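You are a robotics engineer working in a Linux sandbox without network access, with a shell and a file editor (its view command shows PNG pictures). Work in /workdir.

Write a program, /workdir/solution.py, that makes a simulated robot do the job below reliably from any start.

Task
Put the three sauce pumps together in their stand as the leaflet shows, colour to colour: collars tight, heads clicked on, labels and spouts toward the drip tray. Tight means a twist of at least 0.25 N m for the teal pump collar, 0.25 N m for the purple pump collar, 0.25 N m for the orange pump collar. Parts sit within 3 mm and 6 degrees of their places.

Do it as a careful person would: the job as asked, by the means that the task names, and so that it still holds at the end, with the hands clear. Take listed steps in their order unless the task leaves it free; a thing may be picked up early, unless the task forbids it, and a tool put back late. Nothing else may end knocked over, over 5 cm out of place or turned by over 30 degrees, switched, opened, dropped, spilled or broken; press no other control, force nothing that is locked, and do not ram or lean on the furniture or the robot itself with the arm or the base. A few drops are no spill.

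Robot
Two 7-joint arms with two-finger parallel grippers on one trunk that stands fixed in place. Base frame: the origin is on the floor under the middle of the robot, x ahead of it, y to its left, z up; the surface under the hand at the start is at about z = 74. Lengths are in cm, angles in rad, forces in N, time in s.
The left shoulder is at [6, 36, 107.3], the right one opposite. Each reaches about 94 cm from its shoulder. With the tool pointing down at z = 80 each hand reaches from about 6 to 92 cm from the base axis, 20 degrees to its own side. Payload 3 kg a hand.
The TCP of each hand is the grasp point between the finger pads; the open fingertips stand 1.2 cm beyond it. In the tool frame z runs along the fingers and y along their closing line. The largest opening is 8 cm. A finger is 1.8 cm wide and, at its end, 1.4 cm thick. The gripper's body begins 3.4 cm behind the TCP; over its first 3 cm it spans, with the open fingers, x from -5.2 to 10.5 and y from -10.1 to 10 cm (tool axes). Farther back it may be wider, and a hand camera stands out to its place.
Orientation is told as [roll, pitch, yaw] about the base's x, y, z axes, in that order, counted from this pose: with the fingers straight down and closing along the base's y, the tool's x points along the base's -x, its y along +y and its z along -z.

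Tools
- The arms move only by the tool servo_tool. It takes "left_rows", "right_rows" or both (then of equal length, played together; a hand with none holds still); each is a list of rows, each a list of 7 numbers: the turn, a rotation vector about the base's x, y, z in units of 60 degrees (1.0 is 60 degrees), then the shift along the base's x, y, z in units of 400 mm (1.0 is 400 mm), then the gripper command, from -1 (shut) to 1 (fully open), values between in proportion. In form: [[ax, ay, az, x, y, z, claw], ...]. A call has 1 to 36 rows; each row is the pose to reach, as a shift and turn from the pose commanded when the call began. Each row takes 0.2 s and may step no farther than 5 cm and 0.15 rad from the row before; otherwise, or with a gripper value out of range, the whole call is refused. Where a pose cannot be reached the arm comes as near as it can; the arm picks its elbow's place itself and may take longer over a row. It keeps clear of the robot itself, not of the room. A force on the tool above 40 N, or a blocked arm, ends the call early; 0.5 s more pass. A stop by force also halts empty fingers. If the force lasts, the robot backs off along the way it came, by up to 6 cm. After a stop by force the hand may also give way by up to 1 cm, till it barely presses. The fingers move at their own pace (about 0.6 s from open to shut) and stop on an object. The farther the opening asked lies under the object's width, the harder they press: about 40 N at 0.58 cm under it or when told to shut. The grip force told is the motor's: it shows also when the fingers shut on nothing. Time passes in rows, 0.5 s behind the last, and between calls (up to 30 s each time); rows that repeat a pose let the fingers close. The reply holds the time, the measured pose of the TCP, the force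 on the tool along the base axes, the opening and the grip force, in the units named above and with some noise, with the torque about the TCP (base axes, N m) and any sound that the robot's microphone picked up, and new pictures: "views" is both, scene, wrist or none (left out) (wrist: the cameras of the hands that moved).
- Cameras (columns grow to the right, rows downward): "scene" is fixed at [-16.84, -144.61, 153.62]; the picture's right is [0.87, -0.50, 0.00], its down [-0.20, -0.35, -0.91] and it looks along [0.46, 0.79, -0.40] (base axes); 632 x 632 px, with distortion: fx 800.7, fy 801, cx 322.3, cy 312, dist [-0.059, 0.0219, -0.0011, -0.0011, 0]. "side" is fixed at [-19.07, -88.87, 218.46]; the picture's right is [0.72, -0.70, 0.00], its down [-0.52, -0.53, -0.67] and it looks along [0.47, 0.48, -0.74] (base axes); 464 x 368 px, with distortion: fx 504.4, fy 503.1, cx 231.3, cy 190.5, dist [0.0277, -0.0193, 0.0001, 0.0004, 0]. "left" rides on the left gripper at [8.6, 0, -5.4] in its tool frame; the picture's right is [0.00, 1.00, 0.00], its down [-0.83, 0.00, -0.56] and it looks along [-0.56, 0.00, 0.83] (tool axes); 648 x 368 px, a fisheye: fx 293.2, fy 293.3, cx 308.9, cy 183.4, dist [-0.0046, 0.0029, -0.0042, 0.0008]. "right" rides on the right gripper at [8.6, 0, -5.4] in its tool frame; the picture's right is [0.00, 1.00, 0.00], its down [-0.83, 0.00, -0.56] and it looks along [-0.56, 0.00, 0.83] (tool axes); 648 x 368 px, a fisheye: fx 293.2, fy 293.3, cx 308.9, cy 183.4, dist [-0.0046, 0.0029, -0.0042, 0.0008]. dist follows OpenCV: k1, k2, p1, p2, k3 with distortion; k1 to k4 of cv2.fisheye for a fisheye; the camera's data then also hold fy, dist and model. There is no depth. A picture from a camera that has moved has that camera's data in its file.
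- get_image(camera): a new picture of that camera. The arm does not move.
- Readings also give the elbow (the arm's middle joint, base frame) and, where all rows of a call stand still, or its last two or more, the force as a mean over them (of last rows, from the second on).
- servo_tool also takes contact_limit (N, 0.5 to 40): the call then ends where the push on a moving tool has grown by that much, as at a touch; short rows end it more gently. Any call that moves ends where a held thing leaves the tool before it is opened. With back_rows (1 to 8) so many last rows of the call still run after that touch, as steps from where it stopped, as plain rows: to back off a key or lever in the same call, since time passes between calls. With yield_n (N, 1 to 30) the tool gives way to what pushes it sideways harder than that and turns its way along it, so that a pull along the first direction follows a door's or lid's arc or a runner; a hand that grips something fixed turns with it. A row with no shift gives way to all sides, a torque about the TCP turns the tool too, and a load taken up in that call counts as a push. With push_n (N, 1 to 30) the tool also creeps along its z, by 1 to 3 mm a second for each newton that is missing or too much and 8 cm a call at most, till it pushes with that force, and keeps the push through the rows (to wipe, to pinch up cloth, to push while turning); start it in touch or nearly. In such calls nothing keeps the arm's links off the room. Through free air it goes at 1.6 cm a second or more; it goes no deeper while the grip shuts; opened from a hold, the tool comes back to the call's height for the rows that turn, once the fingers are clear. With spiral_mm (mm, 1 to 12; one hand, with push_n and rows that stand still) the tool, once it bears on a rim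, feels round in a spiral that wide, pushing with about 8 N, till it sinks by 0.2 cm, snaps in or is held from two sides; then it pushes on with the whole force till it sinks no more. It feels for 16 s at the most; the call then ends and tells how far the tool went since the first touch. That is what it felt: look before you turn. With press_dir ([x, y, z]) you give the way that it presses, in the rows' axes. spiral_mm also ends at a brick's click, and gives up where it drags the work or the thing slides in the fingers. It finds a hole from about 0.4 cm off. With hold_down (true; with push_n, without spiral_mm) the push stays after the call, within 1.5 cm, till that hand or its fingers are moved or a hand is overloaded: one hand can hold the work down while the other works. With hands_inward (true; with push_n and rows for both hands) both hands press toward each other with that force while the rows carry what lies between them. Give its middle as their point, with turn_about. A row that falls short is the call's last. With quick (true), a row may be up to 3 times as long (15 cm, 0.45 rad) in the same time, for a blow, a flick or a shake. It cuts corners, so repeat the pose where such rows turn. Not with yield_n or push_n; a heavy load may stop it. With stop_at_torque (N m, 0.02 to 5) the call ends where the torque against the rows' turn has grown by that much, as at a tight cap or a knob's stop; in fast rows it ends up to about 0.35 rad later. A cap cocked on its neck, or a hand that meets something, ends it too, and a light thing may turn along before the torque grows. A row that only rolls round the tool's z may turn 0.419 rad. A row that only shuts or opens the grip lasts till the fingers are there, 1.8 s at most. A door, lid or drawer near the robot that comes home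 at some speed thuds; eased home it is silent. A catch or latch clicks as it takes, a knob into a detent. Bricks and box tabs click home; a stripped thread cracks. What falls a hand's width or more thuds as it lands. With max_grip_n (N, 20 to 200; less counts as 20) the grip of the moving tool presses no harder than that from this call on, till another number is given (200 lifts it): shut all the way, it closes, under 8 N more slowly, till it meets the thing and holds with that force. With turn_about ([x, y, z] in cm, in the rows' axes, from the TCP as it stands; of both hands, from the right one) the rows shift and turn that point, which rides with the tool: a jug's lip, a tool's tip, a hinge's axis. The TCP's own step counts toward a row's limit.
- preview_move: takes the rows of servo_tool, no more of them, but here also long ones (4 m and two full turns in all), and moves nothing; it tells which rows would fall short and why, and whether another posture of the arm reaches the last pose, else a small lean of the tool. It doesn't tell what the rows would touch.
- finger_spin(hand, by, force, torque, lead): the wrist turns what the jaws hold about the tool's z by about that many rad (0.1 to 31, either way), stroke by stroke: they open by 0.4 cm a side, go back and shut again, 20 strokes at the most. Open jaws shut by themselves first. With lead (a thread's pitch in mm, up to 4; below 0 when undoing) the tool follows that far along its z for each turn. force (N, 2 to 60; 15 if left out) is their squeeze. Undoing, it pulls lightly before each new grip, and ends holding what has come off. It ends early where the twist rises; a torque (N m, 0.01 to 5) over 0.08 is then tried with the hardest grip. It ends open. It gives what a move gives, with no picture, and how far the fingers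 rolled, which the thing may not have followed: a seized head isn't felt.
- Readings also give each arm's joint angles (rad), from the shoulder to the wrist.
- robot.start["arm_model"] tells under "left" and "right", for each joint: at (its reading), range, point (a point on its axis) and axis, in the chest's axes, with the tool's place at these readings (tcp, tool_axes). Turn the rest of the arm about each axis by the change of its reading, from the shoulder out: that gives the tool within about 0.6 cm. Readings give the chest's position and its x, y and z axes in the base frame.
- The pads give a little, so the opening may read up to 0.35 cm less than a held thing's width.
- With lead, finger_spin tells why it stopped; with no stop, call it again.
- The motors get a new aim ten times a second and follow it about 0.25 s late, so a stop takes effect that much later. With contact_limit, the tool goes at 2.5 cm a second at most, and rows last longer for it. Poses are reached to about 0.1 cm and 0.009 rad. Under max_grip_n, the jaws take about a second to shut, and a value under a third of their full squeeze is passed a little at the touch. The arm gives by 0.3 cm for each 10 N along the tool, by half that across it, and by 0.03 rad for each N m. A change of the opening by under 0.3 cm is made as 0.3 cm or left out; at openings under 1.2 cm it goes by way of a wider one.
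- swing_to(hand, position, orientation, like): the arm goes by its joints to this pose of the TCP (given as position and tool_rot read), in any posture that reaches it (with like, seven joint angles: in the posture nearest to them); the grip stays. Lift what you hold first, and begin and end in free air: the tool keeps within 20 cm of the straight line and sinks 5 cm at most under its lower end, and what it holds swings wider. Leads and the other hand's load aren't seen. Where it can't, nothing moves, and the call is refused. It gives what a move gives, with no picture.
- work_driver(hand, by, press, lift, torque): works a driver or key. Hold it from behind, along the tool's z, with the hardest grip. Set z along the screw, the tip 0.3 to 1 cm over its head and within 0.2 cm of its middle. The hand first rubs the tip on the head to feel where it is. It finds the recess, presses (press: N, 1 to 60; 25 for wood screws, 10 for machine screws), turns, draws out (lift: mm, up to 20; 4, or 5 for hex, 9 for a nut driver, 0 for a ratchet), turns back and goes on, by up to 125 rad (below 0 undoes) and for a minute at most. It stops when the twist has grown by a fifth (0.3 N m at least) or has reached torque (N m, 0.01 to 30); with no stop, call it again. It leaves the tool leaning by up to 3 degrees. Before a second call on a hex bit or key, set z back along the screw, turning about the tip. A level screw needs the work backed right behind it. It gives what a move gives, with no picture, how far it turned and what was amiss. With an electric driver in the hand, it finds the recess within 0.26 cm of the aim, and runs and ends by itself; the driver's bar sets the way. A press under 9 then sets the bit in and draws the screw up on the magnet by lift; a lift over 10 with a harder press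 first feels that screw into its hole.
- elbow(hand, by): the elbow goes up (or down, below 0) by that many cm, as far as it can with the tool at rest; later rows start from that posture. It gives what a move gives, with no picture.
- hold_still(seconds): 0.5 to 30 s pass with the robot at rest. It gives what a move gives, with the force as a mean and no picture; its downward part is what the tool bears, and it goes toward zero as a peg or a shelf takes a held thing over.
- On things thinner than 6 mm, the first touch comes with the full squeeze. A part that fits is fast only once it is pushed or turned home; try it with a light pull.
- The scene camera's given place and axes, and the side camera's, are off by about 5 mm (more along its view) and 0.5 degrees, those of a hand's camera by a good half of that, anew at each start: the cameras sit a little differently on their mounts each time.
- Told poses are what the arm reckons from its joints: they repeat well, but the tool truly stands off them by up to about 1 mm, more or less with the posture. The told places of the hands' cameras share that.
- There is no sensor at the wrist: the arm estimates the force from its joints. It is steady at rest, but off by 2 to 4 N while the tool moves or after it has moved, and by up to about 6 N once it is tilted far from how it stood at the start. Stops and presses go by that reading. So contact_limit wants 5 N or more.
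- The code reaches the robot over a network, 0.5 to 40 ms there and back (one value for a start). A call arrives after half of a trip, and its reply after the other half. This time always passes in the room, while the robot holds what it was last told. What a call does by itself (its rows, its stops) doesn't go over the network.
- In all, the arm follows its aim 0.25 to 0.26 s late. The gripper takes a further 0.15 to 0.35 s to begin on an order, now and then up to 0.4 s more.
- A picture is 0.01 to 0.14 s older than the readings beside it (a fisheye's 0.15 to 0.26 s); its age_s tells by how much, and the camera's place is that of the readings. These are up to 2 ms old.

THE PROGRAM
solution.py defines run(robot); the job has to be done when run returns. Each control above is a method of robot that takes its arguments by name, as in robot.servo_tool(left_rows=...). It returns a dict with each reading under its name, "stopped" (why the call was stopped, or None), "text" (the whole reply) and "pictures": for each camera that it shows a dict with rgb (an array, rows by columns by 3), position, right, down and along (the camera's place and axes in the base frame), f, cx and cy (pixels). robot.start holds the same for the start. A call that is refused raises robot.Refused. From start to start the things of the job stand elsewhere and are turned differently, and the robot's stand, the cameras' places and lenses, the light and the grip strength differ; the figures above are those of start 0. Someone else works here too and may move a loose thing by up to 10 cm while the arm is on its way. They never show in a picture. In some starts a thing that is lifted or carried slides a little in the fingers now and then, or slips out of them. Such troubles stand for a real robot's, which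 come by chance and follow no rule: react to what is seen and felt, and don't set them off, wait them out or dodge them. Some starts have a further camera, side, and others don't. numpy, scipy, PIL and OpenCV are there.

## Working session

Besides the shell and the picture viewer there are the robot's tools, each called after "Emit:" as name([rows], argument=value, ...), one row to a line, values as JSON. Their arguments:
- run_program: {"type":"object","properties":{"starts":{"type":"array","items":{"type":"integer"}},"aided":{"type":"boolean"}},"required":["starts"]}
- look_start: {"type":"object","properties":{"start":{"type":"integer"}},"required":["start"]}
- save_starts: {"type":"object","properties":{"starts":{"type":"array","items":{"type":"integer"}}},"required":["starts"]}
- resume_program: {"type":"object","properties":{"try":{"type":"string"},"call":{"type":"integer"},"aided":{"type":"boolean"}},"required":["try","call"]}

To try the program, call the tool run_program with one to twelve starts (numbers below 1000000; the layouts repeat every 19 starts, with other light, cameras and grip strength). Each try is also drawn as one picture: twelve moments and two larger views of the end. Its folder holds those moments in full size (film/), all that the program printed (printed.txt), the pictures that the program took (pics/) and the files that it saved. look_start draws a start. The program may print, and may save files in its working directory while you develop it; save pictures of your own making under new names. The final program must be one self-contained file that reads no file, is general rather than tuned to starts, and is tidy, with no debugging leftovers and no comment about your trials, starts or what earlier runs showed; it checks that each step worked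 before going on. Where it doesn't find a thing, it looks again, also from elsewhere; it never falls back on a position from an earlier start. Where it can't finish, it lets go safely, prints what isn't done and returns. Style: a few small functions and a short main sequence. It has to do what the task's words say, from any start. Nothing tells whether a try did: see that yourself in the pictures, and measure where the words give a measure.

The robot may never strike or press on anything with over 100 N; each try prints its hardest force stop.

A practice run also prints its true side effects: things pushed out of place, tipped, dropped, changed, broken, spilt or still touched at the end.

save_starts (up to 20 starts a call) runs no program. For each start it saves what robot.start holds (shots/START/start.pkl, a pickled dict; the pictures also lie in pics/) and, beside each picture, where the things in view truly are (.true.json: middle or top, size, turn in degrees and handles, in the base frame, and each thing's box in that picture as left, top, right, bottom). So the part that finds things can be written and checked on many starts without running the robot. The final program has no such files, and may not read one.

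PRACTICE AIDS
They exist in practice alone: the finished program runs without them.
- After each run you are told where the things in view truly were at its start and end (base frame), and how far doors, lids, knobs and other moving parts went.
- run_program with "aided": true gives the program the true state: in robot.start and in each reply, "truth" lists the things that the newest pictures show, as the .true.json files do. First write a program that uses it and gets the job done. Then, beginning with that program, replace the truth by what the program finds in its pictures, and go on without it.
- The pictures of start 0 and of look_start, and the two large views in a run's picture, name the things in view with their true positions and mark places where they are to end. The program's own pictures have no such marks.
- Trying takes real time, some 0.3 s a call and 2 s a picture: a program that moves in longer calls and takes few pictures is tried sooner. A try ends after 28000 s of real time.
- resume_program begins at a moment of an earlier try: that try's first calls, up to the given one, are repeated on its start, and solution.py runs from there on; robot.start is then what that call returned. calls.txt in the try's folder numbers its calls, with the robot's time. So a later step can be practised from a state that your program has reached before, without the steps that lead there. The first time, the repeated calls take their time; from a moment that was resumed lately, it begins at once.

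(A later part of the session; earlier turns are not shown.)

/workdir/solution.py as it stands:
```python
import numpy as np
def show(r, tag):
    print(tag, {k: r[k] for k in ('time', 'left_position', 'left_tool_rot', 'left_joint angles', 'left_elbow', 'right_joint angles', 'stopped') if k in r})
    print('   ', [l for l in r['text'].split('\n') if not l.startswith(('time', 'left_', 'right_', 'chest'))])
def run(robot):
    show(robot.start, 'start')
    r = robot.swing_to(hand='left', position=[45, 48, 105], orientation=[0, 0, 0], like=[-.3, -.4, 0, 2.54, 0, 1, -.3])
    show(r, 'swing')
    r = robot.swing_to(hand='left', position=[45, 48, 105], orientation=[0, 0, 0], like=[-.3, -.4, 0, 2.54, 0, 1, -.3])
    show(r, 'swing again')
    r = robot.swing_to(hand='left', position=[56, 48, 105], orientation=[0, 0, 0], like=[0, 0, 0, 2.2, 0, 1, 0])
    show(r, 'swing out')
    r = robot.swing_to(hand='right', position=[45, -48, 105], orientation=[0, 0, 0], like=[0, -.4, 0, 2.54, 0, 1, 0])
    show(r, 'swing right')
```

```bash
cd /workdir && cat src/e_scene.py src/f_plan.py
```

```text
# ---------------------------------------------------------------- the scene

AROUND = (180, 108, 36, -36, -108)
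FOUND = {'stand': .55, 'tray': .5, 'bottle': .48, 'tube': .45, 'collar': .62, 'head': .62}


class Scene:
    def __init__(self, robot):
        self.right, self.left = self.arms = Arm(robot, 'right'), Arm(robot, 'left')
        self.stand, self.rack, self.leaflet = Thing('stand'), Thing('rack'), Thing('leaflet')
        self.parts = [Thing('tray')] + [Thing('bottle') for _ in COLOURS]
        self.parts += [Thing(kind, colour) for kind in ('tube', 'collar', 'head') for colour in COLOURS]

    def every(self, *kinds):
        return [part for kind in kinds for part in self.parts if part.kind == kind]

    def part(self, kind, colour):
        return next(part for part in self.every(kind) if part.colour == colour)

    def known(self, but=None):
        return [t for t in (self.stand, self.rack, self.leaflet, *self.parts) if t.pose is not None and t is not but]

    def seat(self, part, stand=None):
        """Where the part belongs."""
        x, y = (-3.55, 0) if part.kind == 'tray' else (3.1, POCKET_Y[part.colour])
        return (self.stand.pose if stand is None else stand) @ shift(x, y, SEAT_Z[part.kind])

    def at_seat(self, part, above=0.0, aside=.4, lean=4.5, askew=4.0):
        """Whether the part is seen to be where it belongs, within these bounds in cm and degrees."""
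        if not part.views or part.kind == 'bottle' and not part.labelled:
            return False
        miss, period = inverse(self.seat(part, part.views[-1].arm.stand)) @ part.pose, SYMMETRY[part.kind]
        twist = abs((heading(miss) + period / 2) % period - period / 2) if period > 90 else 0
        return np.hypot(*miss[:2, 3]) < aside and -.4 < miss[2, 3] < above + SNUG[part.kind] and tilt(miss) < lean and twist <= askew

    def perched(self, part):
        """Whether a collar or head is on its pump, so that it needs no more than setting straight and fastening."""
        return part.kind in REST and self.at_seat(part, REST[part.kind] + .2, 3, 14, 180)

    def use(self, arm):
        """Get the other arm out of the way, and this arm's elbow up if it has swung aside or round."""
        for other in self.arms:
            if other is not arm and np.linalg.norm(offset(other.pose, other.home)[:3]) > 2:
                other.travel(other.home)
        if abs(arm.swivel) > 1.5:
            arm.travel(arm.home)
            arm.call('swing_to', hand=arm.name, position=arm.home[:3, 3].tolist(), orientation=[0, 0, 0], like=HOME_JOINTS)
            log('   unwound', arm.swivel)
        elif abs(arm.swivel) > .7:
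            arm.call('elbow', hand=arm.name, by=30)
            log('   elbow', arm.swivel)
        return arm

    def viewpoint(self, arm, target, azimuth, distance):
        """A pose from which the camera looks down at the target, from that side as far as the arm gets there."""
        for elevation, aside in itertools.product((56, 64, 72, 80, 90), (0, 30, -30)):
            camera = carry(shift(*target) @ turn('zy', azimuth + aside, -elevation), [distance, 0, 0])
            pose = arm.lifted(shift(*camera) @ tool(azimuth + aside + 180, 60 - elevation) @ shift(*-CAMERA))
            if arm.spare(pose) > 1 and clearance(carry(pose, hand_skin(8)), self.known()) > 1.5:
                return pose

    def survey(self, target, distance, azimuths, arm=None):
        """Pictures of a place from several sides."""
        arm = arm or (self.left if target[1] > 0 else self.right)
        poses = [self.viewpoint(arm, target, azimuth, distance) for azimuth in azimuths]
        poses = sorted((pose for pose in poses if pose is not None), key=lambda pose: arm.split(pose)[1])
        if not poses:
            raise Trouble('no view of that place is within reach')
        if arm.split(arm.pose)[1] > arm.split(poses[len(poses) // 2])[1]:
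            poses.reverse()
        arm.opening, views = 8.0, []
        for pose in poses:
            self.use(arm).travel(pose)
            views.append(arm.look())
        return views

    def find_stand(self, views):
        for centre in ((65, 0), (65, 25), (65, -25), None):
            score, pose = search(self.stand, views, [35, -50, TABLE + .6], [95, 50, TABLE + 2.1], [])
            log('stand', round(score, 2), err(self.stand, pose))
            if score > FOUND['stand']:
                self.stand.pose = shift(*pose[:2, 3], TABLE) @ turn('z', heading(pose))
                return
            if centre:
                views = self.survey([*centre, TABLE], 36, (180, 130, -130))
        raise Trouble('the stand is not to be seen')

    def calibrate(self, arm):
        views = self.survey(self.stand.middle, 24, (180, 100, -100, 20 * arm.side), arm)
        self.stand.pose = arm.stand = levelled(calibrate(self.stand, arm, views))
        log('calibrated', arm.name, err(self.stand), offset(np.eye(4), arm.mount) * [1, 1, 1, 57, 57, 57], support(self.stand.looks(), self.stand.pose, views))

    def sight_stand(self, views):
        """The stand's pose in these pictures; both arms follow it if it has been pushed along."""
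        was, looks = views[-1].arm.stand, self.stand.looks()
        steps, degrees = ((0, -.6, .6), 1.5) if len(views) > 1 else ((0,), .2)
        poses = [fit(looks, was @ shift(x, y), views, spread([.2, .2, .02], [.03, .03, degrees]), (5, 3, 2, 2))
                 for x in steps for y in steps]
        score, pose = max(((support(looks, pose, views), pose) for pose in poses), key=first)
        pose = shift(*pose[:2, 3], TABLE) @ turn('z', heading(pose))
        log('   stand', round(score, 2), err(self.stand, pose))
        if score > FOUND['stand'] and abs(carry(pose, STAND[0]) - carry(was, STAND[0])).max() > .2:
            log('   drift', offset(was, pose))
            for arm in self.arms:
                self.stand.pose = arm.stand = pose @ inverse(was) @ arm.stand
        return pose

    def match(self, part, views, centre, radius):
        top = {'tray': 4.5, 'bottle': 13.5, 'tube': 15}.get(part.kind, 6)
        if np.linalg.norm(centre[:2] - self.stand.middle[:2]) < radius + 8:
            top = max(top, SEAT_Z[part.kind] + part.solid.high[2] + 1)
        return search(part, views, [*centre[:2] - radius, TABLE], [*centre[:2] + radius, TABLE + top], self.known(part))

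    def scan(self, parts, centre, radius):
        """Look for the parts around that place, and again from nearer where a match is doubtful."""
        views = self.survey([*centre[:2], TABLE + 4], 18 + .65 * radius, AROUND)
        for part in parts:
            shown, (score, pose) = views, self.match(part, views, centre, radius)
            log('scan', part, round(score, 2), err(part, pose))
            if FOUND[part.kind] * .6 < score and (score < FOUND[part.kind] + .1 or tilt(pose) > 3):
                middle = carry(pose, part.solid.corners.mean(0))
                shown = self.survey(middle, 24, (180, 90, 0, -90))
                score, pose = max(self.match(part, shown, middle, 4 + (part.solid.high - part.solid.low).max() / 2),
                                  refine(part, pose, shown, True), key=first)
                log('  near', part, round(score, 2), err(part, pose))
            if score > FOUND[part.kind]:
                part.pose, part.views = right_way_up(pose, shown) if part.kind == 'collar' else pose, shown

    def inspect(self, part, views):
        """Refit a part in the stand; tell whether the pictures show it there."""
        pose = fit(part.looks(), part.pose, views, spread(1, 15))
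        score = support(part.looks(), pose, views)
        log('inspect', part, round(score, 2), err(part, pose))
        part.pose, part.views = (pose, views) if score > FOUND[part.kind] else (part.pose, [])
        return bool(part.views)

    def find(self, part):
        """Look where the part was last, then around that place, then all over the table."""
        places = [(carry(self.stand.pose, [x, y, 0]), 26) for x, y in ((-6, 0), (-2, 32), (-2, -30), (-25, 20), (-25, -20))]
        if part.pose is not None:
            if np.linalg.norm((part.pose - self.stand.pose)[:2, 3]) < 11 and part.pose[2, 3] < TABLE + SEAT_Z[part.kind] + 2:
                views = self.survey(part.middle, 22, (180, 110, -110))
                self.sight_stand(views)
                if self.inspect(part, views):
                    return
            last = part.middle
            places = [(last, 14 + 9 * (part.kind == 'tray'))] + sorted(places, key=lambda p: np.linalg.norm(p[0] - last))
        part.pose, part.labelled, part.staged = None, False, False
        for centre, radius in places:
            self.scan([part], centre, radius)
            if part.views:
                return
        raise Trouble(f'the {part} is not to be seen')

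    def identify(self, bottle):
        """Find the bottle's label, looking at each of its sides if need be."""
        score, colour, pose = read_label(bottle.pose, bottle.views)
        if score < .55:
            bottle.views = bottle.views + self.survey(bottle.middle, 22, heading(bottle.pose) + np.arange(0, 360, 90))
            score, colour, pose = read_label(refine(bottle, bottle.pose, bottle.views, True)[1], bottle.views)
        log('label', colour, round(score, 2))
        namesakes = [other for other in self.every('bottle') if other is not bottle and other.colour == colour]
        if score > .3 and not any(other.seated for other in namesakes):
            for other in namesakes:
                other.colour, other.pose, other.views, other.labelled = bottle.colour, None, [], False
            bottle.colour, bottle.pose, bottle.labelled = colour, pose, True

    def place_rack(self):
        """The rack stands under the tubes that hang in it."""
        tubes = [tube.pose[:3, 3] for tube in self.every('tube') if tube.views and tube.pose[2, 3] > TABLE + 9]
        if len(tubes) > 1:
            along = np.linalg.svd(tubes - np.mean(tubes, axis=0))[2][0]
            dx, dy, _ = along * np.sign(along @ self.stand.pose[:3, 1])
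            self.rack.pose = shift(*np.mean(tubes, axis=0)) @ turn('z', np.degrees(np.arctan2(dy, dx)) - 90)

    def explore(self):
        """Find the stand, and with each hand's camera the parts on its side of the stand."""
        self.find_stand([arm.look() for arm in self.arms])
        self.leaflet.pose = self.stand.pose
        self.calibrate(self.right)
        self.scan(self.every('collar', 'head', 'tube'), carry(self.stand.pose, [0, -30, 0]), 22)
        self.place_rack()
        self.calibrate(self.left)
        self.scan(self.every('bottle', 'tray'), carry(self.stand.pose, [-2, 32, 0]), 26)
        for bottle in self.every('bottle'):
            if bottle.views:
                self.identify(bottle)


# ---------------------------------------------------------------- planning

Grasp = namedtuple('Grasp', 'pose width opening cost lead', defaults=[3.0])
Plan = namedtuple('Plan', 'cost arm grasp goal')


def pinch(tip, yaw, pitch, aside=0.0):
    """The tool over a thing's axis, or that far to the camera's side of it, with the fingertips at that height."""
    height = tip + 1.2 * np.cos(np.radians(pitch)) + .9 * np.sin(np.radians(abs(pitch)))
    return turn('z', yaw) @ shift(-aside, 0, height) @ tool(0, pitch)


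def edgewise(height, radius, width):
    """Grasps that pinch a disc by its two faces, with the TCP that far from its axis."""
    return [Grasp(turn('z', roll) @ shift(radius, 0, height) @ turn('yz', -90, side), width, width + 1.4, 3, 7.0)
            for roll in range(0, 360, 10) for side in (90, -90)]


def leaning(pitch):
    """The cost and lead of a grasp with that pitch; the steep ones reach in under the rack."""
    return (3.5, 7.0) if pitch < -47 else (abs(pitch) / 25, 3.0)


FASTENING = {   # square on, as turning and pressing want it
    'collar': [Grasp(pinch(1.2, yaw, 0), 3.9, 5.2, 0) for yaw in range(0, 360, 15)],
    'head': [Grasp(pinch(1.2, yaw, 0), 2.55, 4.0, 0) for yaw in (0, 180)]}
GRASPS = {
    'tray': [Grasp(turn('z', wall) @ shift(-2.3, y) @ pinch(.68, yaw, 0), .3, 2.4, abs(y))
             for wall in (0, 180) for y in (0, 2, -2, 4, -4) for yaw in (90, -90)],
    'bottle': [Grasp(shift(z=7.9) @ tool(yaw, pitch), 5.2, 6.6, abs(pitch) / 40 + (yaw != 0) * .3)
               for yaw in range(0, 360, 90) for pitch in (0, 10, -10, 20, -20, 30, -30, 45, -45, 55, -55, 65, -65)],
    'tube': [Grasp(pinch(.45, yaw, pitch), 1.3, 3.0, abs(pitch) / 30)
             for yaw in range(0, 360, 15) for pitch in (0, 10, 20, 30, -20, 45, -45)],
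    'collar': FASTENING['collar'] + [
        Grasp(pinch(.8, yaw, pitch, aside), 3.9, 5.2, .6 + aside + leaning(pitch)[0], leaning(pitch)[1])
        for yaw in range(0, 360, 15)
        for pitch, aside in (*itertools.product((12, 20, 28), (0, .4)), (45, 0), (-15, 0), (-30, 0), (-45, 0), (-48, 0), (-54, 0))] + [
        Grasp(pinch(1.35, yaw, 0), 3.9, 5.2, 1.5) for yaw in range(0, 360, 15)],
    'head': [Grasp(pinch(tip, back + side * yaw, pitch, aside * (1 if back else -1)), 2.55, 4.0,
                   yaw / 60 + 3 * aside + (tip > 1.2) + leaning(pitch)[0], leaning(pitch)[1])
             for back in (0, 180) for yaw, aside in ((0, 0), (15, 0), (30, 0), (45, .25), (62, .75)) for side in (1, -1)
             for pitch, tip in ((0, 1.2), *itertools.product((12, 22, -15, -30, -48, -55), [1]), (0, 1.4), (14, 1.35), (-14, 1.35))]}
FALLEN = {      # for parts that lie on their side or their top; a head is taken by its stem, clear of its wider top
    'bottle': [Grasp(shift(z=height) @ tool(yaw, side * pitch), 5.2, 6.6, 0) for yaw in range(0, 360, 90) for side in (1, -1)
               for height, pitch in ((7.9, 35), (7.9, 45), (7.9, 55), (7, 65), (6, 78), (5.4, 90), (3, 90), (4, 115))],
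    'tube': [Grasp(pinch(.45, yaw, pitch, .4 * np.sign(pitch)), 1.3, 3.0, 0)
             for yaw in range(0, 360, 15) for pitch in (40, -40, 55, -55, 70, -70, 85, -85)] + [
        Grasp(shift(z=height) @ tool(yaw, side * pitch) @ shift(z=-back), width, width + 1.3, 2.5, 5.0)
        for height, width, back in ((3.1, .78, .7), (-1.6, 1.7, .5), (-5, .6, .8), (-7.7, .6, .88))
        for yaw in range(0, 360, 10) for side in (1, -1) for pitch in (45, 65, 90, 115, 135)] + edgewise(.1, 2.13, .2),
    'collar': [Grasp(shift(z=1) @ tool(yaw, side * pitch) @ shift(z=-.5), 3.9, 5.2, 0)
               for yaw in range(0, 360, 15) for side in (1, -1) for pitch in (45, 65, 90, 115, 135)] + [
        grasp._replace(pose=OVER @ grasp.pose) for grasp in GRASPS['collar']] + edgewise(1, 1.5, 2),
    'head': [Grasp(turn('z', roll) @ shift(z=height) @ turn('x', side * swing) @ tool(yaw) @ shift(z=-.65), 1.74, 3.0, cost,
                   7.0 if swing == 140 else 3.0)
             for swing, height, cost in ((90, .15, 0), (79, -.07, .3), (69, -.3, 1.1), (120, 0, 1), (140, .1, 2), (180, .4, 0))
             for side in (1, -1) for roll in (0, 11, -11) for yaw in (90, -90)] + [
        grasp._replace(pose=shift(z=1.3) @ turn('y', skew) @ grasp.pose, cost=3 + abs(skew) / 15)
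        for skew in (0, 22, -22) for radius in (.3, .65) for grasp in edgewise(0, radius, 2.6)]}
LEANS = {       # from upright, at which a part can be put on the table, and its rolls about its own axis
    'tray': ((0,), (0, 180)), 'bottle': ((0, 90), range(0, 360, 90)), 'tube': ((83,), range(0, 360, 15)),
    'collar': ((0, 97, 180), range(0, 360, 15)), 'head': ((0, 90, 180), (90, 270))}


def grasps_for(part):
    return (FALLEN if part.toppled and part.kind in FALLEN else GRASPS)[part.kind]


def effort(arm, part, place, grasp, obstacles):
    """How awkward it is for the hand to get at the part in that place, and away; infinite where it can't."""
    pose = place @ grasp.pose
    spare = min(arm.spare(pose), arm.spare(shift(z=max(CRUISE + 6 - pose[2, 3], 6)) @ pose))
    if spare < 0 or pose[2, 2] > .05:
        return np.inf
    hand = hand_skin(grasp.opening)
    points = np.concatenate([carry(backed(pose, way, grasp.lead), hand) for way in np.arange(0, grasp.lead + 6.1, 1.5)])
    if clearance(points, [Thing(part.kind, pose=place)], .05) < 0 and part.kind != 'tray':
        return np.inf
    if pose[2, 2] > -.99 and (grasp.lead == 3 or place is not part.pose):
        points = np.concatenate([points] + [carry(shift(z=z) @ pose, hand) for z in (2.5, 5, 9)])
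    floor = min(TABLE + BOARD, carry(place, part.solid.corners)[:, 2].min())
    boards = [Thing('board', pose=thing.pose) for thing in obstacles if thing.kind == 'rack']
    room = clearance(points, [thing for thing in obstacles if np.hypot(*(thing.middle - pose[:3, 3])[:2]) < 45])
    room = min(room, carry(pose, BODY_SKIN)[:, 2].min() - floor)
    if room < .1 or points[:, 2].min() < floor or clearance(points, boards, .05) < 0:
        return np.inf
    swing, yaw, middle = arm.split(pose)
    missed = sum(1 + 2 * (np.linalg.norm(offset(pose, other)[3:]) < .35) for other in arm.missed if np.hypot(*(pose - other)[:2, 3]) < 7)
    return 1.5 * missed + .6 / room + 4 / (spare + 1) + ((yaw - middle - 25 * arm.side) / 130) ** 2 + 2 * swing @ swing


def plan(scene, part, goals, grasps):
    """The easiest way to take the part where it lies and to set it down at one of the goals, or None."""
    plans, obstacles = [], scene.known(part)
    for arm in scene.arms:
        efforts = {}
        for grasp in grasps:
            taking = grasp.cost + effort(arm, part, part.pose, grasp, obstacles)
            for goal in goals if taking < np.inf else ():
                key = ((goal @ grasp.pose).round(2) + 0).tobytes()
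                if key not in efforts:
                    efforts[key] = effort(arm, part, goal, grasp, obstacles)
                plans.append(Plan(taking + efforts[key], arm, grasp, goal))
    return min((option for option in plans if option.cost < np.inf), key=first, default=None)


def plan_seating(scene, part):
    """A toppled head may go on facing any way, and is turned afterwards."""
    headings = range(0, 360, 15 if part.kind == 'head' and part.toppled else SYMMETRY[part.kind])
    return plan(scene, part, [scene.seat(part) @ turn('z', yaw) for yaw in headings], grasps_for(part))


def plan_fastening(scene, part):
    return plan(scene, part, [part.pose if part.kind == 'collar' else scene.seat(part)], FASTENING[part.kind])


def grounded(part, pose):
    """The pose, shifted so that the part rests on the origin."""
    corners = carry(pose, part.solid.corners)
    return shift(*-(corners.min(0) + corners.max(0))[:2] / 2, -corners[:, 2].min()) @ pose


def bare_spot(scene, part):
    """A place on the table in front of the stand, away from the other things."""
    spots = [scene.stand.pose @ shift(x, y) for x in (-19, -24) for y in (0, -4, 4, -9, 9)]
    return max(spots, key=lambda spot: clearance(carry(spot, [[0, 0, 1]]), scene.known(part), 11, -np.inf))


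def plan_staging(scene, part):
    """Put the part on the bare table: upright if it can be, or else with its top toward the robot."""
    (leans, rolls), headings = LEANS[part.kind], (0,) if part.kind == 'tray' else range(-75, 76, 30)
    spot, best = bare_spot(scene, part), None
    for lean in (lean for lean in leans if lean < tilt(part.pose) + (-45 if part.staged else 45)):
        if not best or best.cost > 7.5:
            goals = [spot @ grounded(part, turn('zyz', yaw, -lean, roll)) for yaw in headings for roll in rolls]
            way = plan(scene, part, goals, grasps_for(part))
            best = way if way and (not best or way.cost < best.cost - 3) else best
    return best


def easiest_grasp(scene, part, obstacles):
    return min((Plan(grasp.cost + effort(arm, part, part.pose, grasp, obstacles), arm, grasp, None)
                for arm in scene.arms for grasp in grasps_for(part)), key=first)


def blockers(scene, part):
    """The loose parts that stand in the way of the grasp which would be the easiest without them."""
    loose = [other for other in scene.parts if other is not part and other.views and not (other.seated or scene.perched(other))]
    way = easiest_grasp(scene, part, [thing for thing in scene.known(part) if thing not in loose])
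    return [other for other in loose if way.cost < np.inf and effort(way.arm, part, part.pose, way.grasp, [other]) == np.inf]


def hemmed_in(scene, part):
    """Whether the hands could hardly get at a loose collar or head once the bottles stand in the stand."""
    later = [Thing(kind, colour, scene.seat(Thing(kind, colour))) for kind in ('bottle', 'tube') for colour in COLOURS]
    return easiest_grasp(scene, part, later + [t for t in scene.known(part) if t.kind not in ('bottle', 'tube')]).cost > 4
```

```bash
cd /workdir && cat src/g_steps.py; cat build.sh final.py; cat dev/hooks.py dev/brief.sh
```

```text
# ---------------------------------------------------------------- handling

def confirm(part, view):
    """Refit a loose part with one more picture, which has to show it where it was."""
    looks, pivot = part.looks(), shift(*part.middle)
    fresh = fit(looks, part.pose, [view], spread([1, 1, .02], [.1, .1, 10]), pivot=pivot)
    scores = [support(looks, pose, [view]) for pose in (part.pose, fresh)]
    moved = np.linalg.norm(carry(fresh @ inverse(part.pose), part.middle) - part.middle)
    log('   confirm', np.round(scores, 2), round(moved, 2))
    if max(scores) < FOUND[part.kind] * .65 or moved > .6 and scores[1] > scores[0] + .15:
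        part.views = []
        raise Trouble(f'the {part} is not where it was')
    part.views = part.views[-7:] + [view]
    part.pose = refine(part, part.pose, part.views, reaches=(5, 3, 2, 2))[1]
    log('   refit', err(part))


def take(scene, arm, part, grasp):
    """Close in on the part, looking twice on the way, and grip it."""
    scene.use(arm).opening, lead = grasp.opening, grasp.lead
    tips = carry(backed(part.pose @ grasp.pose, lead, lead), np.concatenate(fingers(grasp.opening)))[:, 2].min()
    over = lead + max(0, carry(part.pose, part.solid.corners)[:, 2].max() + 1.6 - tips)
    for way in (over + 7, over):
        arm.travel(backed(part.pose @ grasp.pose, way, lead))
        confirm(part, arm.look())
    goal, part.views, arm.lead = part.pose @ grasp.pose, [], lead
    arm.move(backed(goal, over, lead))
    for aim in [goal] if goal[2, 2] < -.99 else [backed(goal, lead, lead), goal]:
        if arm.feel(aim, 8, step=.45) > .35:
            arm.missed.append(goal)
            raise Trouble(f'the fingers met something over the {part}')
    arm.grip(0, 20 if part.kind == 'tube' else 45)
    log('   grip', arm.width, arm.force)
    if not max(grasp.width - .5, .08) < arm.width < grasp.width + .35:
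        raise Trouble(f'the fingers missed the {part}')
    unsquared = offset(np.eye(4), inverse(arm.pose) @ part.pose @ grasp.pose) * [1, 0, 1, 0, 1, 0]
    arm.load = Load(part, grasp, nudged(np.eye(4), unsquared) @ inverse(grasp.pose), arm.width)
    if lead > 3:
        arm.move(backed(arm.pose, lead, lead), step=1.5)


def sight_load(arm, view):
    """Measure how the part sits in the hand, where it may have slid or swung."""
    load, kind, looks = arm.load, arm.load.part.kind, arm.load.part.looks()
    doubt = spread([.06, .04, .3], [.5, .5 if kind == 'tube' else 4, 6 if kind == 'head' else .5])
    slides = [shift(z=z) @ turn('y', pitch) for z in (0, .5, 1.1) for pitch in ((0,) if kind == 'tube' else (0, 8, -8))]
    slides += [turn('z', yaw) for yaw in (9, -9) if kind == 'head']
    found = []
    for index, slide in enumerate(slides):
        pose = fit(looks, arm.pose @ slide @ load.hold, [view], doubt, (10, 8, 5, 4, 3), arm.pose, bleed=2)
        found.append((support(looks, pose, [view]) - .12 * (index > 0), inverse(arm.pose) @ pose))
    score, hold = max(found, key=first)
    moved = np.linalg.norm(carry(hold, load.part.solid.corners) - carry(load.hold, load.part.solid.corners), axis=1).max()
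    log('   in hand', round(found[0][0], 2), round(score, 2), round(moved, 2), offset(np.eye(4), hold @ inverse(load.hold)) * [1, 1, 1, 57, 57, 57], 'was', err(load.part, arm.pose @ load.hold), 'now', err(load.part, arm.pose @ hold))
    if score > FOUND[kind] * .6:
        load.hold = hold if moved > .4 else nudged(load.hold, offset(load.hold, hold) / 2)


def sight_swing(scene, arm):
    """Measure how far a held tube has swung between the fingers, by where its tip shows against the bare table."""
    load = arm.load
    arm.travel(shift(*(bare_spot(scene, load.part) - arm.pose @ load.hold)[:3, 3] + [0, 0, 13]) @ arm.pose)
    view = arm.look()
    probes = box([-.1, 0, .1], [0], np.r_[np.linspace(-4, -8.6, 8), np.linspace(-9, -10, 8)]).reshape(3, 16, 3)

    def shown(hold):
        values = view.sample('pale', carry(arm.pose @ hold, probes))[0]
        return values[:, :8].mean() - values[:, 8:].mean()
    hold = max((shift(z=.45) @ turn('y', swing) @ shift(z=-.45) @ load.hold for swing in range(-30, 31)), key=shown)
    log('   swing', round(shown(hold), 2), 'was', err(load.part, arm.pose @ load.hold), 'now', err(load.part, arm.pose @ hold))
    if shown(hold) > .5:
        load.hold = hold


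def sight_seat(scene, part, view):
    """Where the part has to go, as this picture shows it."""
    stand = scene.sight_stand([view])
    seat = scene.seat(part, stand)
    if part.kind in REST:
        under = scene.part('tube' if part.kind == 'collar' else 'collar', part.colour)
        pose = fit(under.looks(), scene.seat(under, stand), [view], spread([.15, .15, .03], .1), (5, 3, 2, 2))
        log('   under', round(support(under.looks(), pose, [view]), 2), err(under, pose))
        seat[:2, 3] = pose[:2, 3]
    return seat


def withdraw(arm):
    """Open the fingers a little, and draw the hand away."""
    load, arm.load = arm.load, None
    if load:
        load.part.pose = arm.pose @ load.hold
    arm.grip(load.grasp.opening if load else arm.opening or max(arm.width + 1.3, 2.4))
    arm.move(backed(arm.pose, arm.lead, arm.lead), arm.lifted(backed(arm.pose, arm.lead + 3, arm.lead)), step=2.5)


def let_go(arm):
    """Leave the part, and see where it has come to rest."""
    part = arm.load.part
    withdraw(arm)
    view = arm.look()
    pose = fit(part.looks(), part.pose, [view], spread([.2, .2, .1], [1.5, 1.5, 6]))
    score = support(part.looks(), pose, [view])
    log('   let go', round(score, 2), offset(part.pose, pose) * [1, 1, 1, 57, 57, 57], err(part, pose))
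    if score > FOUND[part.kind] * .8:
        part.pose, part.views = pose, [view]


def put_down(arm, place):
    load = arm.load
    height = 3 + (ENTRY['tube'] if load.part.kind == 'tube' else 0)
    arm.travel(shift(z=height) @ place @ inverse(load.hold))
    sight_load(arm, arm.look())
    arm.move(shift(z=height - 1.5) @ place @ inverse(load.hold))
    if arm.feel(place @ inverse(load.hold), 7, 1.0) > .9:
        arm.move(shift(z=2) @ arm.pose)
        raise Trouble(f'something is in the way under the {load.part}')
    let_go(arm)


def insert(scene, arm, twist):
    """Bring the held part over its seat and lower it in; if it catches, push, and then feel round for the hole."""
    load, part = arm.load, arm.load.part
    entry, rest = ENTRY[part.kind], REST.get(part.kind, 0)
    for tries in range(3):
        if tries and part.kind == 'tube':
            sight_swing(scene, arm)
        arm.travel(shift(z=entry + 1.6) @ scene.seat(part, arm.stand) @ twist @ inverse(load.hold))
        view = arm.look()
        sight_load(arm, view)
        goal = shift(z=rest) @ sight_seat(scene, part, view) @ twist @ inverse(load.hold)
        arm.move(shift(z=entry + .7 - rest) @ goal)
        gap = arm.feel(goal, 7, .7)
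        for means in ({}, {'spiral_mm': 4}):
            if SNUG[part.kind] < gap < 5.6:
                arm.servo([arm.pose] * 10, push_n=9, press_dir=[0, 0, -1], **means)
                gap = arm.feel(shift(z=goal[2, 3] - arm.pose[2, 3]) @ arm.pose, 7, .4)
        if gap <= SNUG[part.kind]:
            return
        arm.move(shift(z=entry + 1.6 - rest - gap) @ arm.pose, step=1.5)
    raise Trouble(f'the {part} does not go in')


def straighten(scene, arm, yaw):
    """Turn a held part that is on its pump, and set the pump upright in its pocket if it leans."""
    now, wanted = arm.load.part.pose, scene.seat(arm.load.part, arm.stand)
    place = wanted if np.hypot(*(now - wanted)[:2, 3]) > .4 else now
    arm.move(shift(*place[:2, 3], now[2, 3]) @ turn('z', yaw) @ inverse(arm.load.hold), step=1)
    arm.feel(arm.pose, 7, .6)


def square(arm):
    """Whether the hand stands on the held collar's axis, as it must for turning it."""
    wanted = inverse(FASTENING['collar'][0].pose)[:3, 3]
    return tilt(arm.pose @ tool()) < 2.5 and (abs(arm.load.hold[:3, 3] - wanted) < [.25, .25, .4]).all()


def tighten(scene, arm):
    """Screw the held collar down; it is fast once it has taken the whole twist."""
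    load, arm.load = arm.load, None
    stopped = arm.call('finger_spin', hand=arm.name, by=22, force=20, torque=TWIST, lead=3.0)['stopped'] or ''
    log('   spin', stopped, arm.pose[:3, 3], round((arm.pose @ load.hold - scene.seat(load.part))[2, 3], 2))
    load.part.fastened = 'torque asked for' in stopped
    arm.load = Load(load.part, load.grasp, inverse(arm.pose) @ scene.seat(load.part, arm.stand), 0)


def click(arm):
    """Press the held head down till it is heard to snap on."""
    for force in (20, 30):
        reply = arm.servo([arm.pose] * 14, push_n=force, press_dir=[0, 0, -1])
        log('   click', arm.pose[:3, 3], arm.force, reply['stopped'])
        if 'heard' in reply['text']:
            break
    arm.load.part.fastened = True
    arm.servo([arm.pose] * 2)
    log('   after', arm.pose[:3, 3], arm.force)
    if arm.force[2] > 6:
        arm.servo([shift(z=.055 * arm.force[2]) @ arm.pose] * 3)
        log('   eased', arm.pose[:3, 3], arm.force)


def seat(scene, part, way):
    """Take the part to its seat, unless it is on it already, and fasten it if the grasp allows."""
    log('seat', part, way.arm.name, round(way.cost, 1), way.arm.split(part.pose @ way.grasp.pose)[:2], way.arm.split(way.goal @ way.grasp.pose)[:2])
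    arm, perched = way.arm, scene.perched(part)
    take(scene, arm, part, way.grasp)
    if not perched:
        part.fastened = False
        insert(scene, arm, inverse(scene.seat(part)) @ way.goal)
    else:
        straighten(scene, arm, heading(way.goal))
    if part.kind == 'collar' and (perched or square(arm)):
        tighten(scene, arm)
    if part.kind == 'head':
        click(arm)
    let_go(arm)


def stage(scene, part, way):
    """Put the part where it is easier to get at."""
    log('stage', part, way.arm.name, round(way.cost, 1), way.arm.split(part.pose @ way.grasp.pose)[:2], way.goal[:3, 3])
    take(scene, way.arm, part, way.grasp)
    put_down(way.arm, way.goal)
    part.staged = True


def make_room(scene, part):
    """Put aside a loose neighbour that keeps the hands from the part."""
    for other in blockers(scene, part):
        way = plan_staging(scene, other)
        if way:
            return stage(scene, other, way)
    part.views = []
    raise Trouble(f'no hand can get at the {part}')


def advance(scene, part):
    """Take the next step with this part."""
    if not part.views:
        return scene.find(part)
    if part.kind == 'bottle' and not part.labelled:
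        scene.identify(part)
    if len(part.views) < 3 and not scene.perched(part) and np.hypot(*(part.pose - scene.stand.pose)[:2, 3]) < 11:
        return scene.find(part)
    if scene.perched(part):
        way = plan_fastening(scene, part)
    else:
        way = plan_seating(scene, part) if part.kind != 'bottle' or part.labelled else None
    detour = plan_staging(scene, part) if not way or way.cost > 5.5 and not scene.perched(part) else None
    if way and not (detour and detour.cost < way.cost - 1.5):
        seat(scene, part, way)
    elif detour:
        stage(scene, part, detour)
    else:
        make_room(scene, part)


def recover(scene):
    """Put back what a hand holds, and draw the hands clear."""
    for arm in scene.arms:
        try:
            if arm.load:
                put_down(arm, arm.load.origin)
        except Trouble as trouble:
            print(trouble)
        try:
            if arm.load or arm.opening == 0 or arm.lifted(arm.pose)[2, 3] > arm.pose[2, 3] + .5:
                withdraw(arm)
        except Trouble as trouble:
            print(trouble)


def attempt(scene, step, *arguments):
    try:
        step(scene, *arguments)
    except Trouble as trouble:
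        log('TROUBLE', trouble)
        print(trouble)
        recover(scene)
        return False
    return True


def deliver(scene, part):
    """Go on with a part till it is seen in its place, and fast."""
    troubles = 0
    for _ in range(20):
        part.seated = scene.at_seat(part) and (part.fastened or part.kind not in REST)
        if part.seated or troubles > 5:
            log('DONE' if part.seated else 'GIVEN UP', part, part.pose is not None and err(part))
            return
        troubles += not attempt(scene, advance, part)


def clear_the_way(scene):
    """Collars and heads that the hands could not get at beside standing bottles are put aside first."""
    for part in scene.every('collar', 'head'):
        way = part.views and hemmed_in(scene, part) and plan_staging(scene, part)
        if way:
            attempt(scene, stage, part, way)


def ready(scene, part):
    """Whether the parts that go under this one are in place."""
    below = list(SEAT_Z)[1:list(SEAT_Z).index(part.kind)]
    return all(any(other.seated and other.colour == part.colour for other in scene.every(kind)) for kind in below)


def assemble(scene):
    for kind in SEAT_Z:
        if kind == 'bottle':
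            clear_the_way(scene)
        for part in sorted(scene.every(kind), key=lambda part: (not (kind == 'head' and part.toppled), POCKET_Y.get(part.colour, np.inf))):
            if ready(scene, part):
                deliver(scene, part)


def review(scene):
    """Look the finished stand over, and put right what has not stayed."""
    views = scene.survey(scene.stand.middle + [0, 0, 7], 27, (180, 135, -135))
    scene.sight_stand(views)
    for part in scene.every('head'):
        if part.seated:
            scene.inspect(part, views)
            deliver(scene, part)


def park(scene):
    for arm in scene.arms:
        arm.travel(arm.home)


def run(robot):
    _note(robot.start)
    scene = Scene(robot)
    if any(attempt(scene, Scene.explore) for _ in range(3)):
        assemble(scene)
        attempt(scene, review)
    attempt(scene, park)
    undone = [str(part) for part in scene.parts if not part.seated]
    print('Not done: ' + ', '.join(undone) if undone else 'All three pumps stand assembled.')
#!/bin/bash
# usage: build.sh [extra files...]  -> solution.py
cd /workdir; cat src/[a-z]_*.py "$@" > solution.py; python -c "import ast;ast.parse(open('solution.py').read())" && wc -l solution.py
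import glob,ast
text=''.join(open(f).read() for f in sorted(glob.glob('/workdir/src/[a-z]_*.py')))
lines=[l for l in text.split('\n') if not l.strip().startswith(('log(','_note('))]
out='\n'.join(lines); ast.parse(out)
assert 'err(' not in out and 'DEV' not in out
open('/workdir/solution.py','w').write(out); print(len(lines),'lines; longest',max(map(len,lines)))


# ---------------------------------------------------------------- DEV HOOKS
import pickle as _pk, time as _time, os as _os
np.set_printoptions(precision=2, suppress=True, linewidth=220)
_LOG = open('log.txt', 'w')
DEV = dict(n=0, truth={}, t=0.0, calls=0)
_view_init = View.__init__
def _init(self, picture, arm):
    _view_init(self, picture, arm)
    DEV['n'] += 1; self.n = DEV['n']
    p = {k: v for k, v in picture.items() if k != 'rgb'}
    p.update(p=arm.pose[:3, 3].copy(), R=arm.pose[:3, :3].copy(), width=arm.width, hand=arm.name, mount=arm.mount.copy(), t=DEV['t'],
             truth=DEV.get('last'), load=str(arm.load.part) if arm.load else None, hold=arm.load.hold if arm.load else None)
    p['png'] = cv2.imencode('.png', np.asarray(picture['rgb']))[1]
    _os.makedirs('v', exist_ok=True)
    _pk.dump(p, open(f'v/{self.n:03d}.pkl', 'wb'))
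View.__init__ = _init
def _note(reply):
    if reply.get('truth'):
        DEV['last'] = reply['truth']
        DEV['truth'].update({t['name']: t for t in reply['truth']})
def _look(self):
    reply = self.robot.get_image(camera=self.name); _note(reply); DEV['calls'] += 1
    return View(reply['pictures'][self.name], self)
Arm.look = _look
_read = Arm.read
def _read2(self, reply):
    _read(self, reply); DEV['t'] = reply['time']; DEV['calls'] += 1
    notes = [l[:200] for l in reply['text'].split('\n') if not l.startswith(('time', 'left_', 'right_', 'chest')) and 'joints allow' not in l and 'stops so far' not in l and 'changed by as much as was asked' not in l]
    if notes or DEV.get('verbose'):
        log(f"      [{self.name} p={self.pose[:3, 3]} w={self.width} F={self.force}]", notes)
    return reply
Arm.read = _read2
NAMES = {'bottle': '{} tasting bottle', 'collar': '{} pump collar', 'head': '{} pump head', 'tube': '{} pump tube', 'tray': 'steel drip tray', 'stand': 'pump stand'}
MID = {'bottle': [0, 0, 5.4], 'collar': [0, 0, 1], 'head': [-2.35, 0, 1.3], 'tube': [0, 0, -2.4], 'tray': [0, 0, .8], 'stand': [0, 0, 1.5]}
def truth_pose(thing):
    t = DEV['truth'].get(NAMES[thing.kind].format(thing.colour))
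    if t: return shift(*t['centre']) @ turn('z', t['yaw'] + 90) @ shift(*-np.array(MID[thing.kind]))
def err(thing, pose=None):
    pose = thing.pose if pose is None else pose
    t = DEV['truth'].get(NAMES[thing.kind].format(thing.colour))
    s = f"{carry(pose, MID[thing.kind])} yaw {heading(pose):.1f} tilt {tilt(pose):.1f}"
    if t:
        per = {'tray': 180, 'head': 360, 'bottle': 360, 'stand': 360}.get(thing.kind)
        dy = (heading(pose) - t['yaw'] - 90 + per / 2) % per - per / 2 if per else 0
        s += f" ERR {carry(pose, MID[thing.kind]) - t['centre']} yaw {dy:.1f} truetilt {t['tilt']}"
    return s
def log(*a):
    print(f"{DEV['t']:6.1f} c{DEV['calls'] - 2} v{DEV['n']}", *a, flush=True, file=_LOG)
#!/bin/bash
# brief.sh RUN : the notable lines of a log
grep -E "TROUBLE|stage |heard|since the first|inspect|scan|near" runs/$1/log.txt | awk 'NR>13' | cut -c1-${2:-170} | uniq -f3 | head -${3:-40}
```

```bash
cd /workdir && sleep 60; cat tmp/pt_a.txt; ./build.sh dev/hooks.py; python -c "print([s%19 for s in (134,136,139,140,142,144,150)])"
```

```text
6 early | coo stage r4.3(99/38>60/0) | boo l5.7(98/45>0/45) | het stage r3.3(92/9>105/0) | het r7.0(105/11>-15/79) 47s
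9  36s
1 early | coo stage r3.7(100/30>60/0) 44s
3 early | coo stage r4.1(104/26>60/12) | early | het stage r6.8(-30/22>77/22) | boo l5.4(90/45>0/45) 40s
2 early | coo stage r2.4(90/28>60/0) 44s
4 cot r5.9(-43/20>45/20) 35s
1466 solution.py
[1, 3, 6, 7, 9, 11, 17]
```

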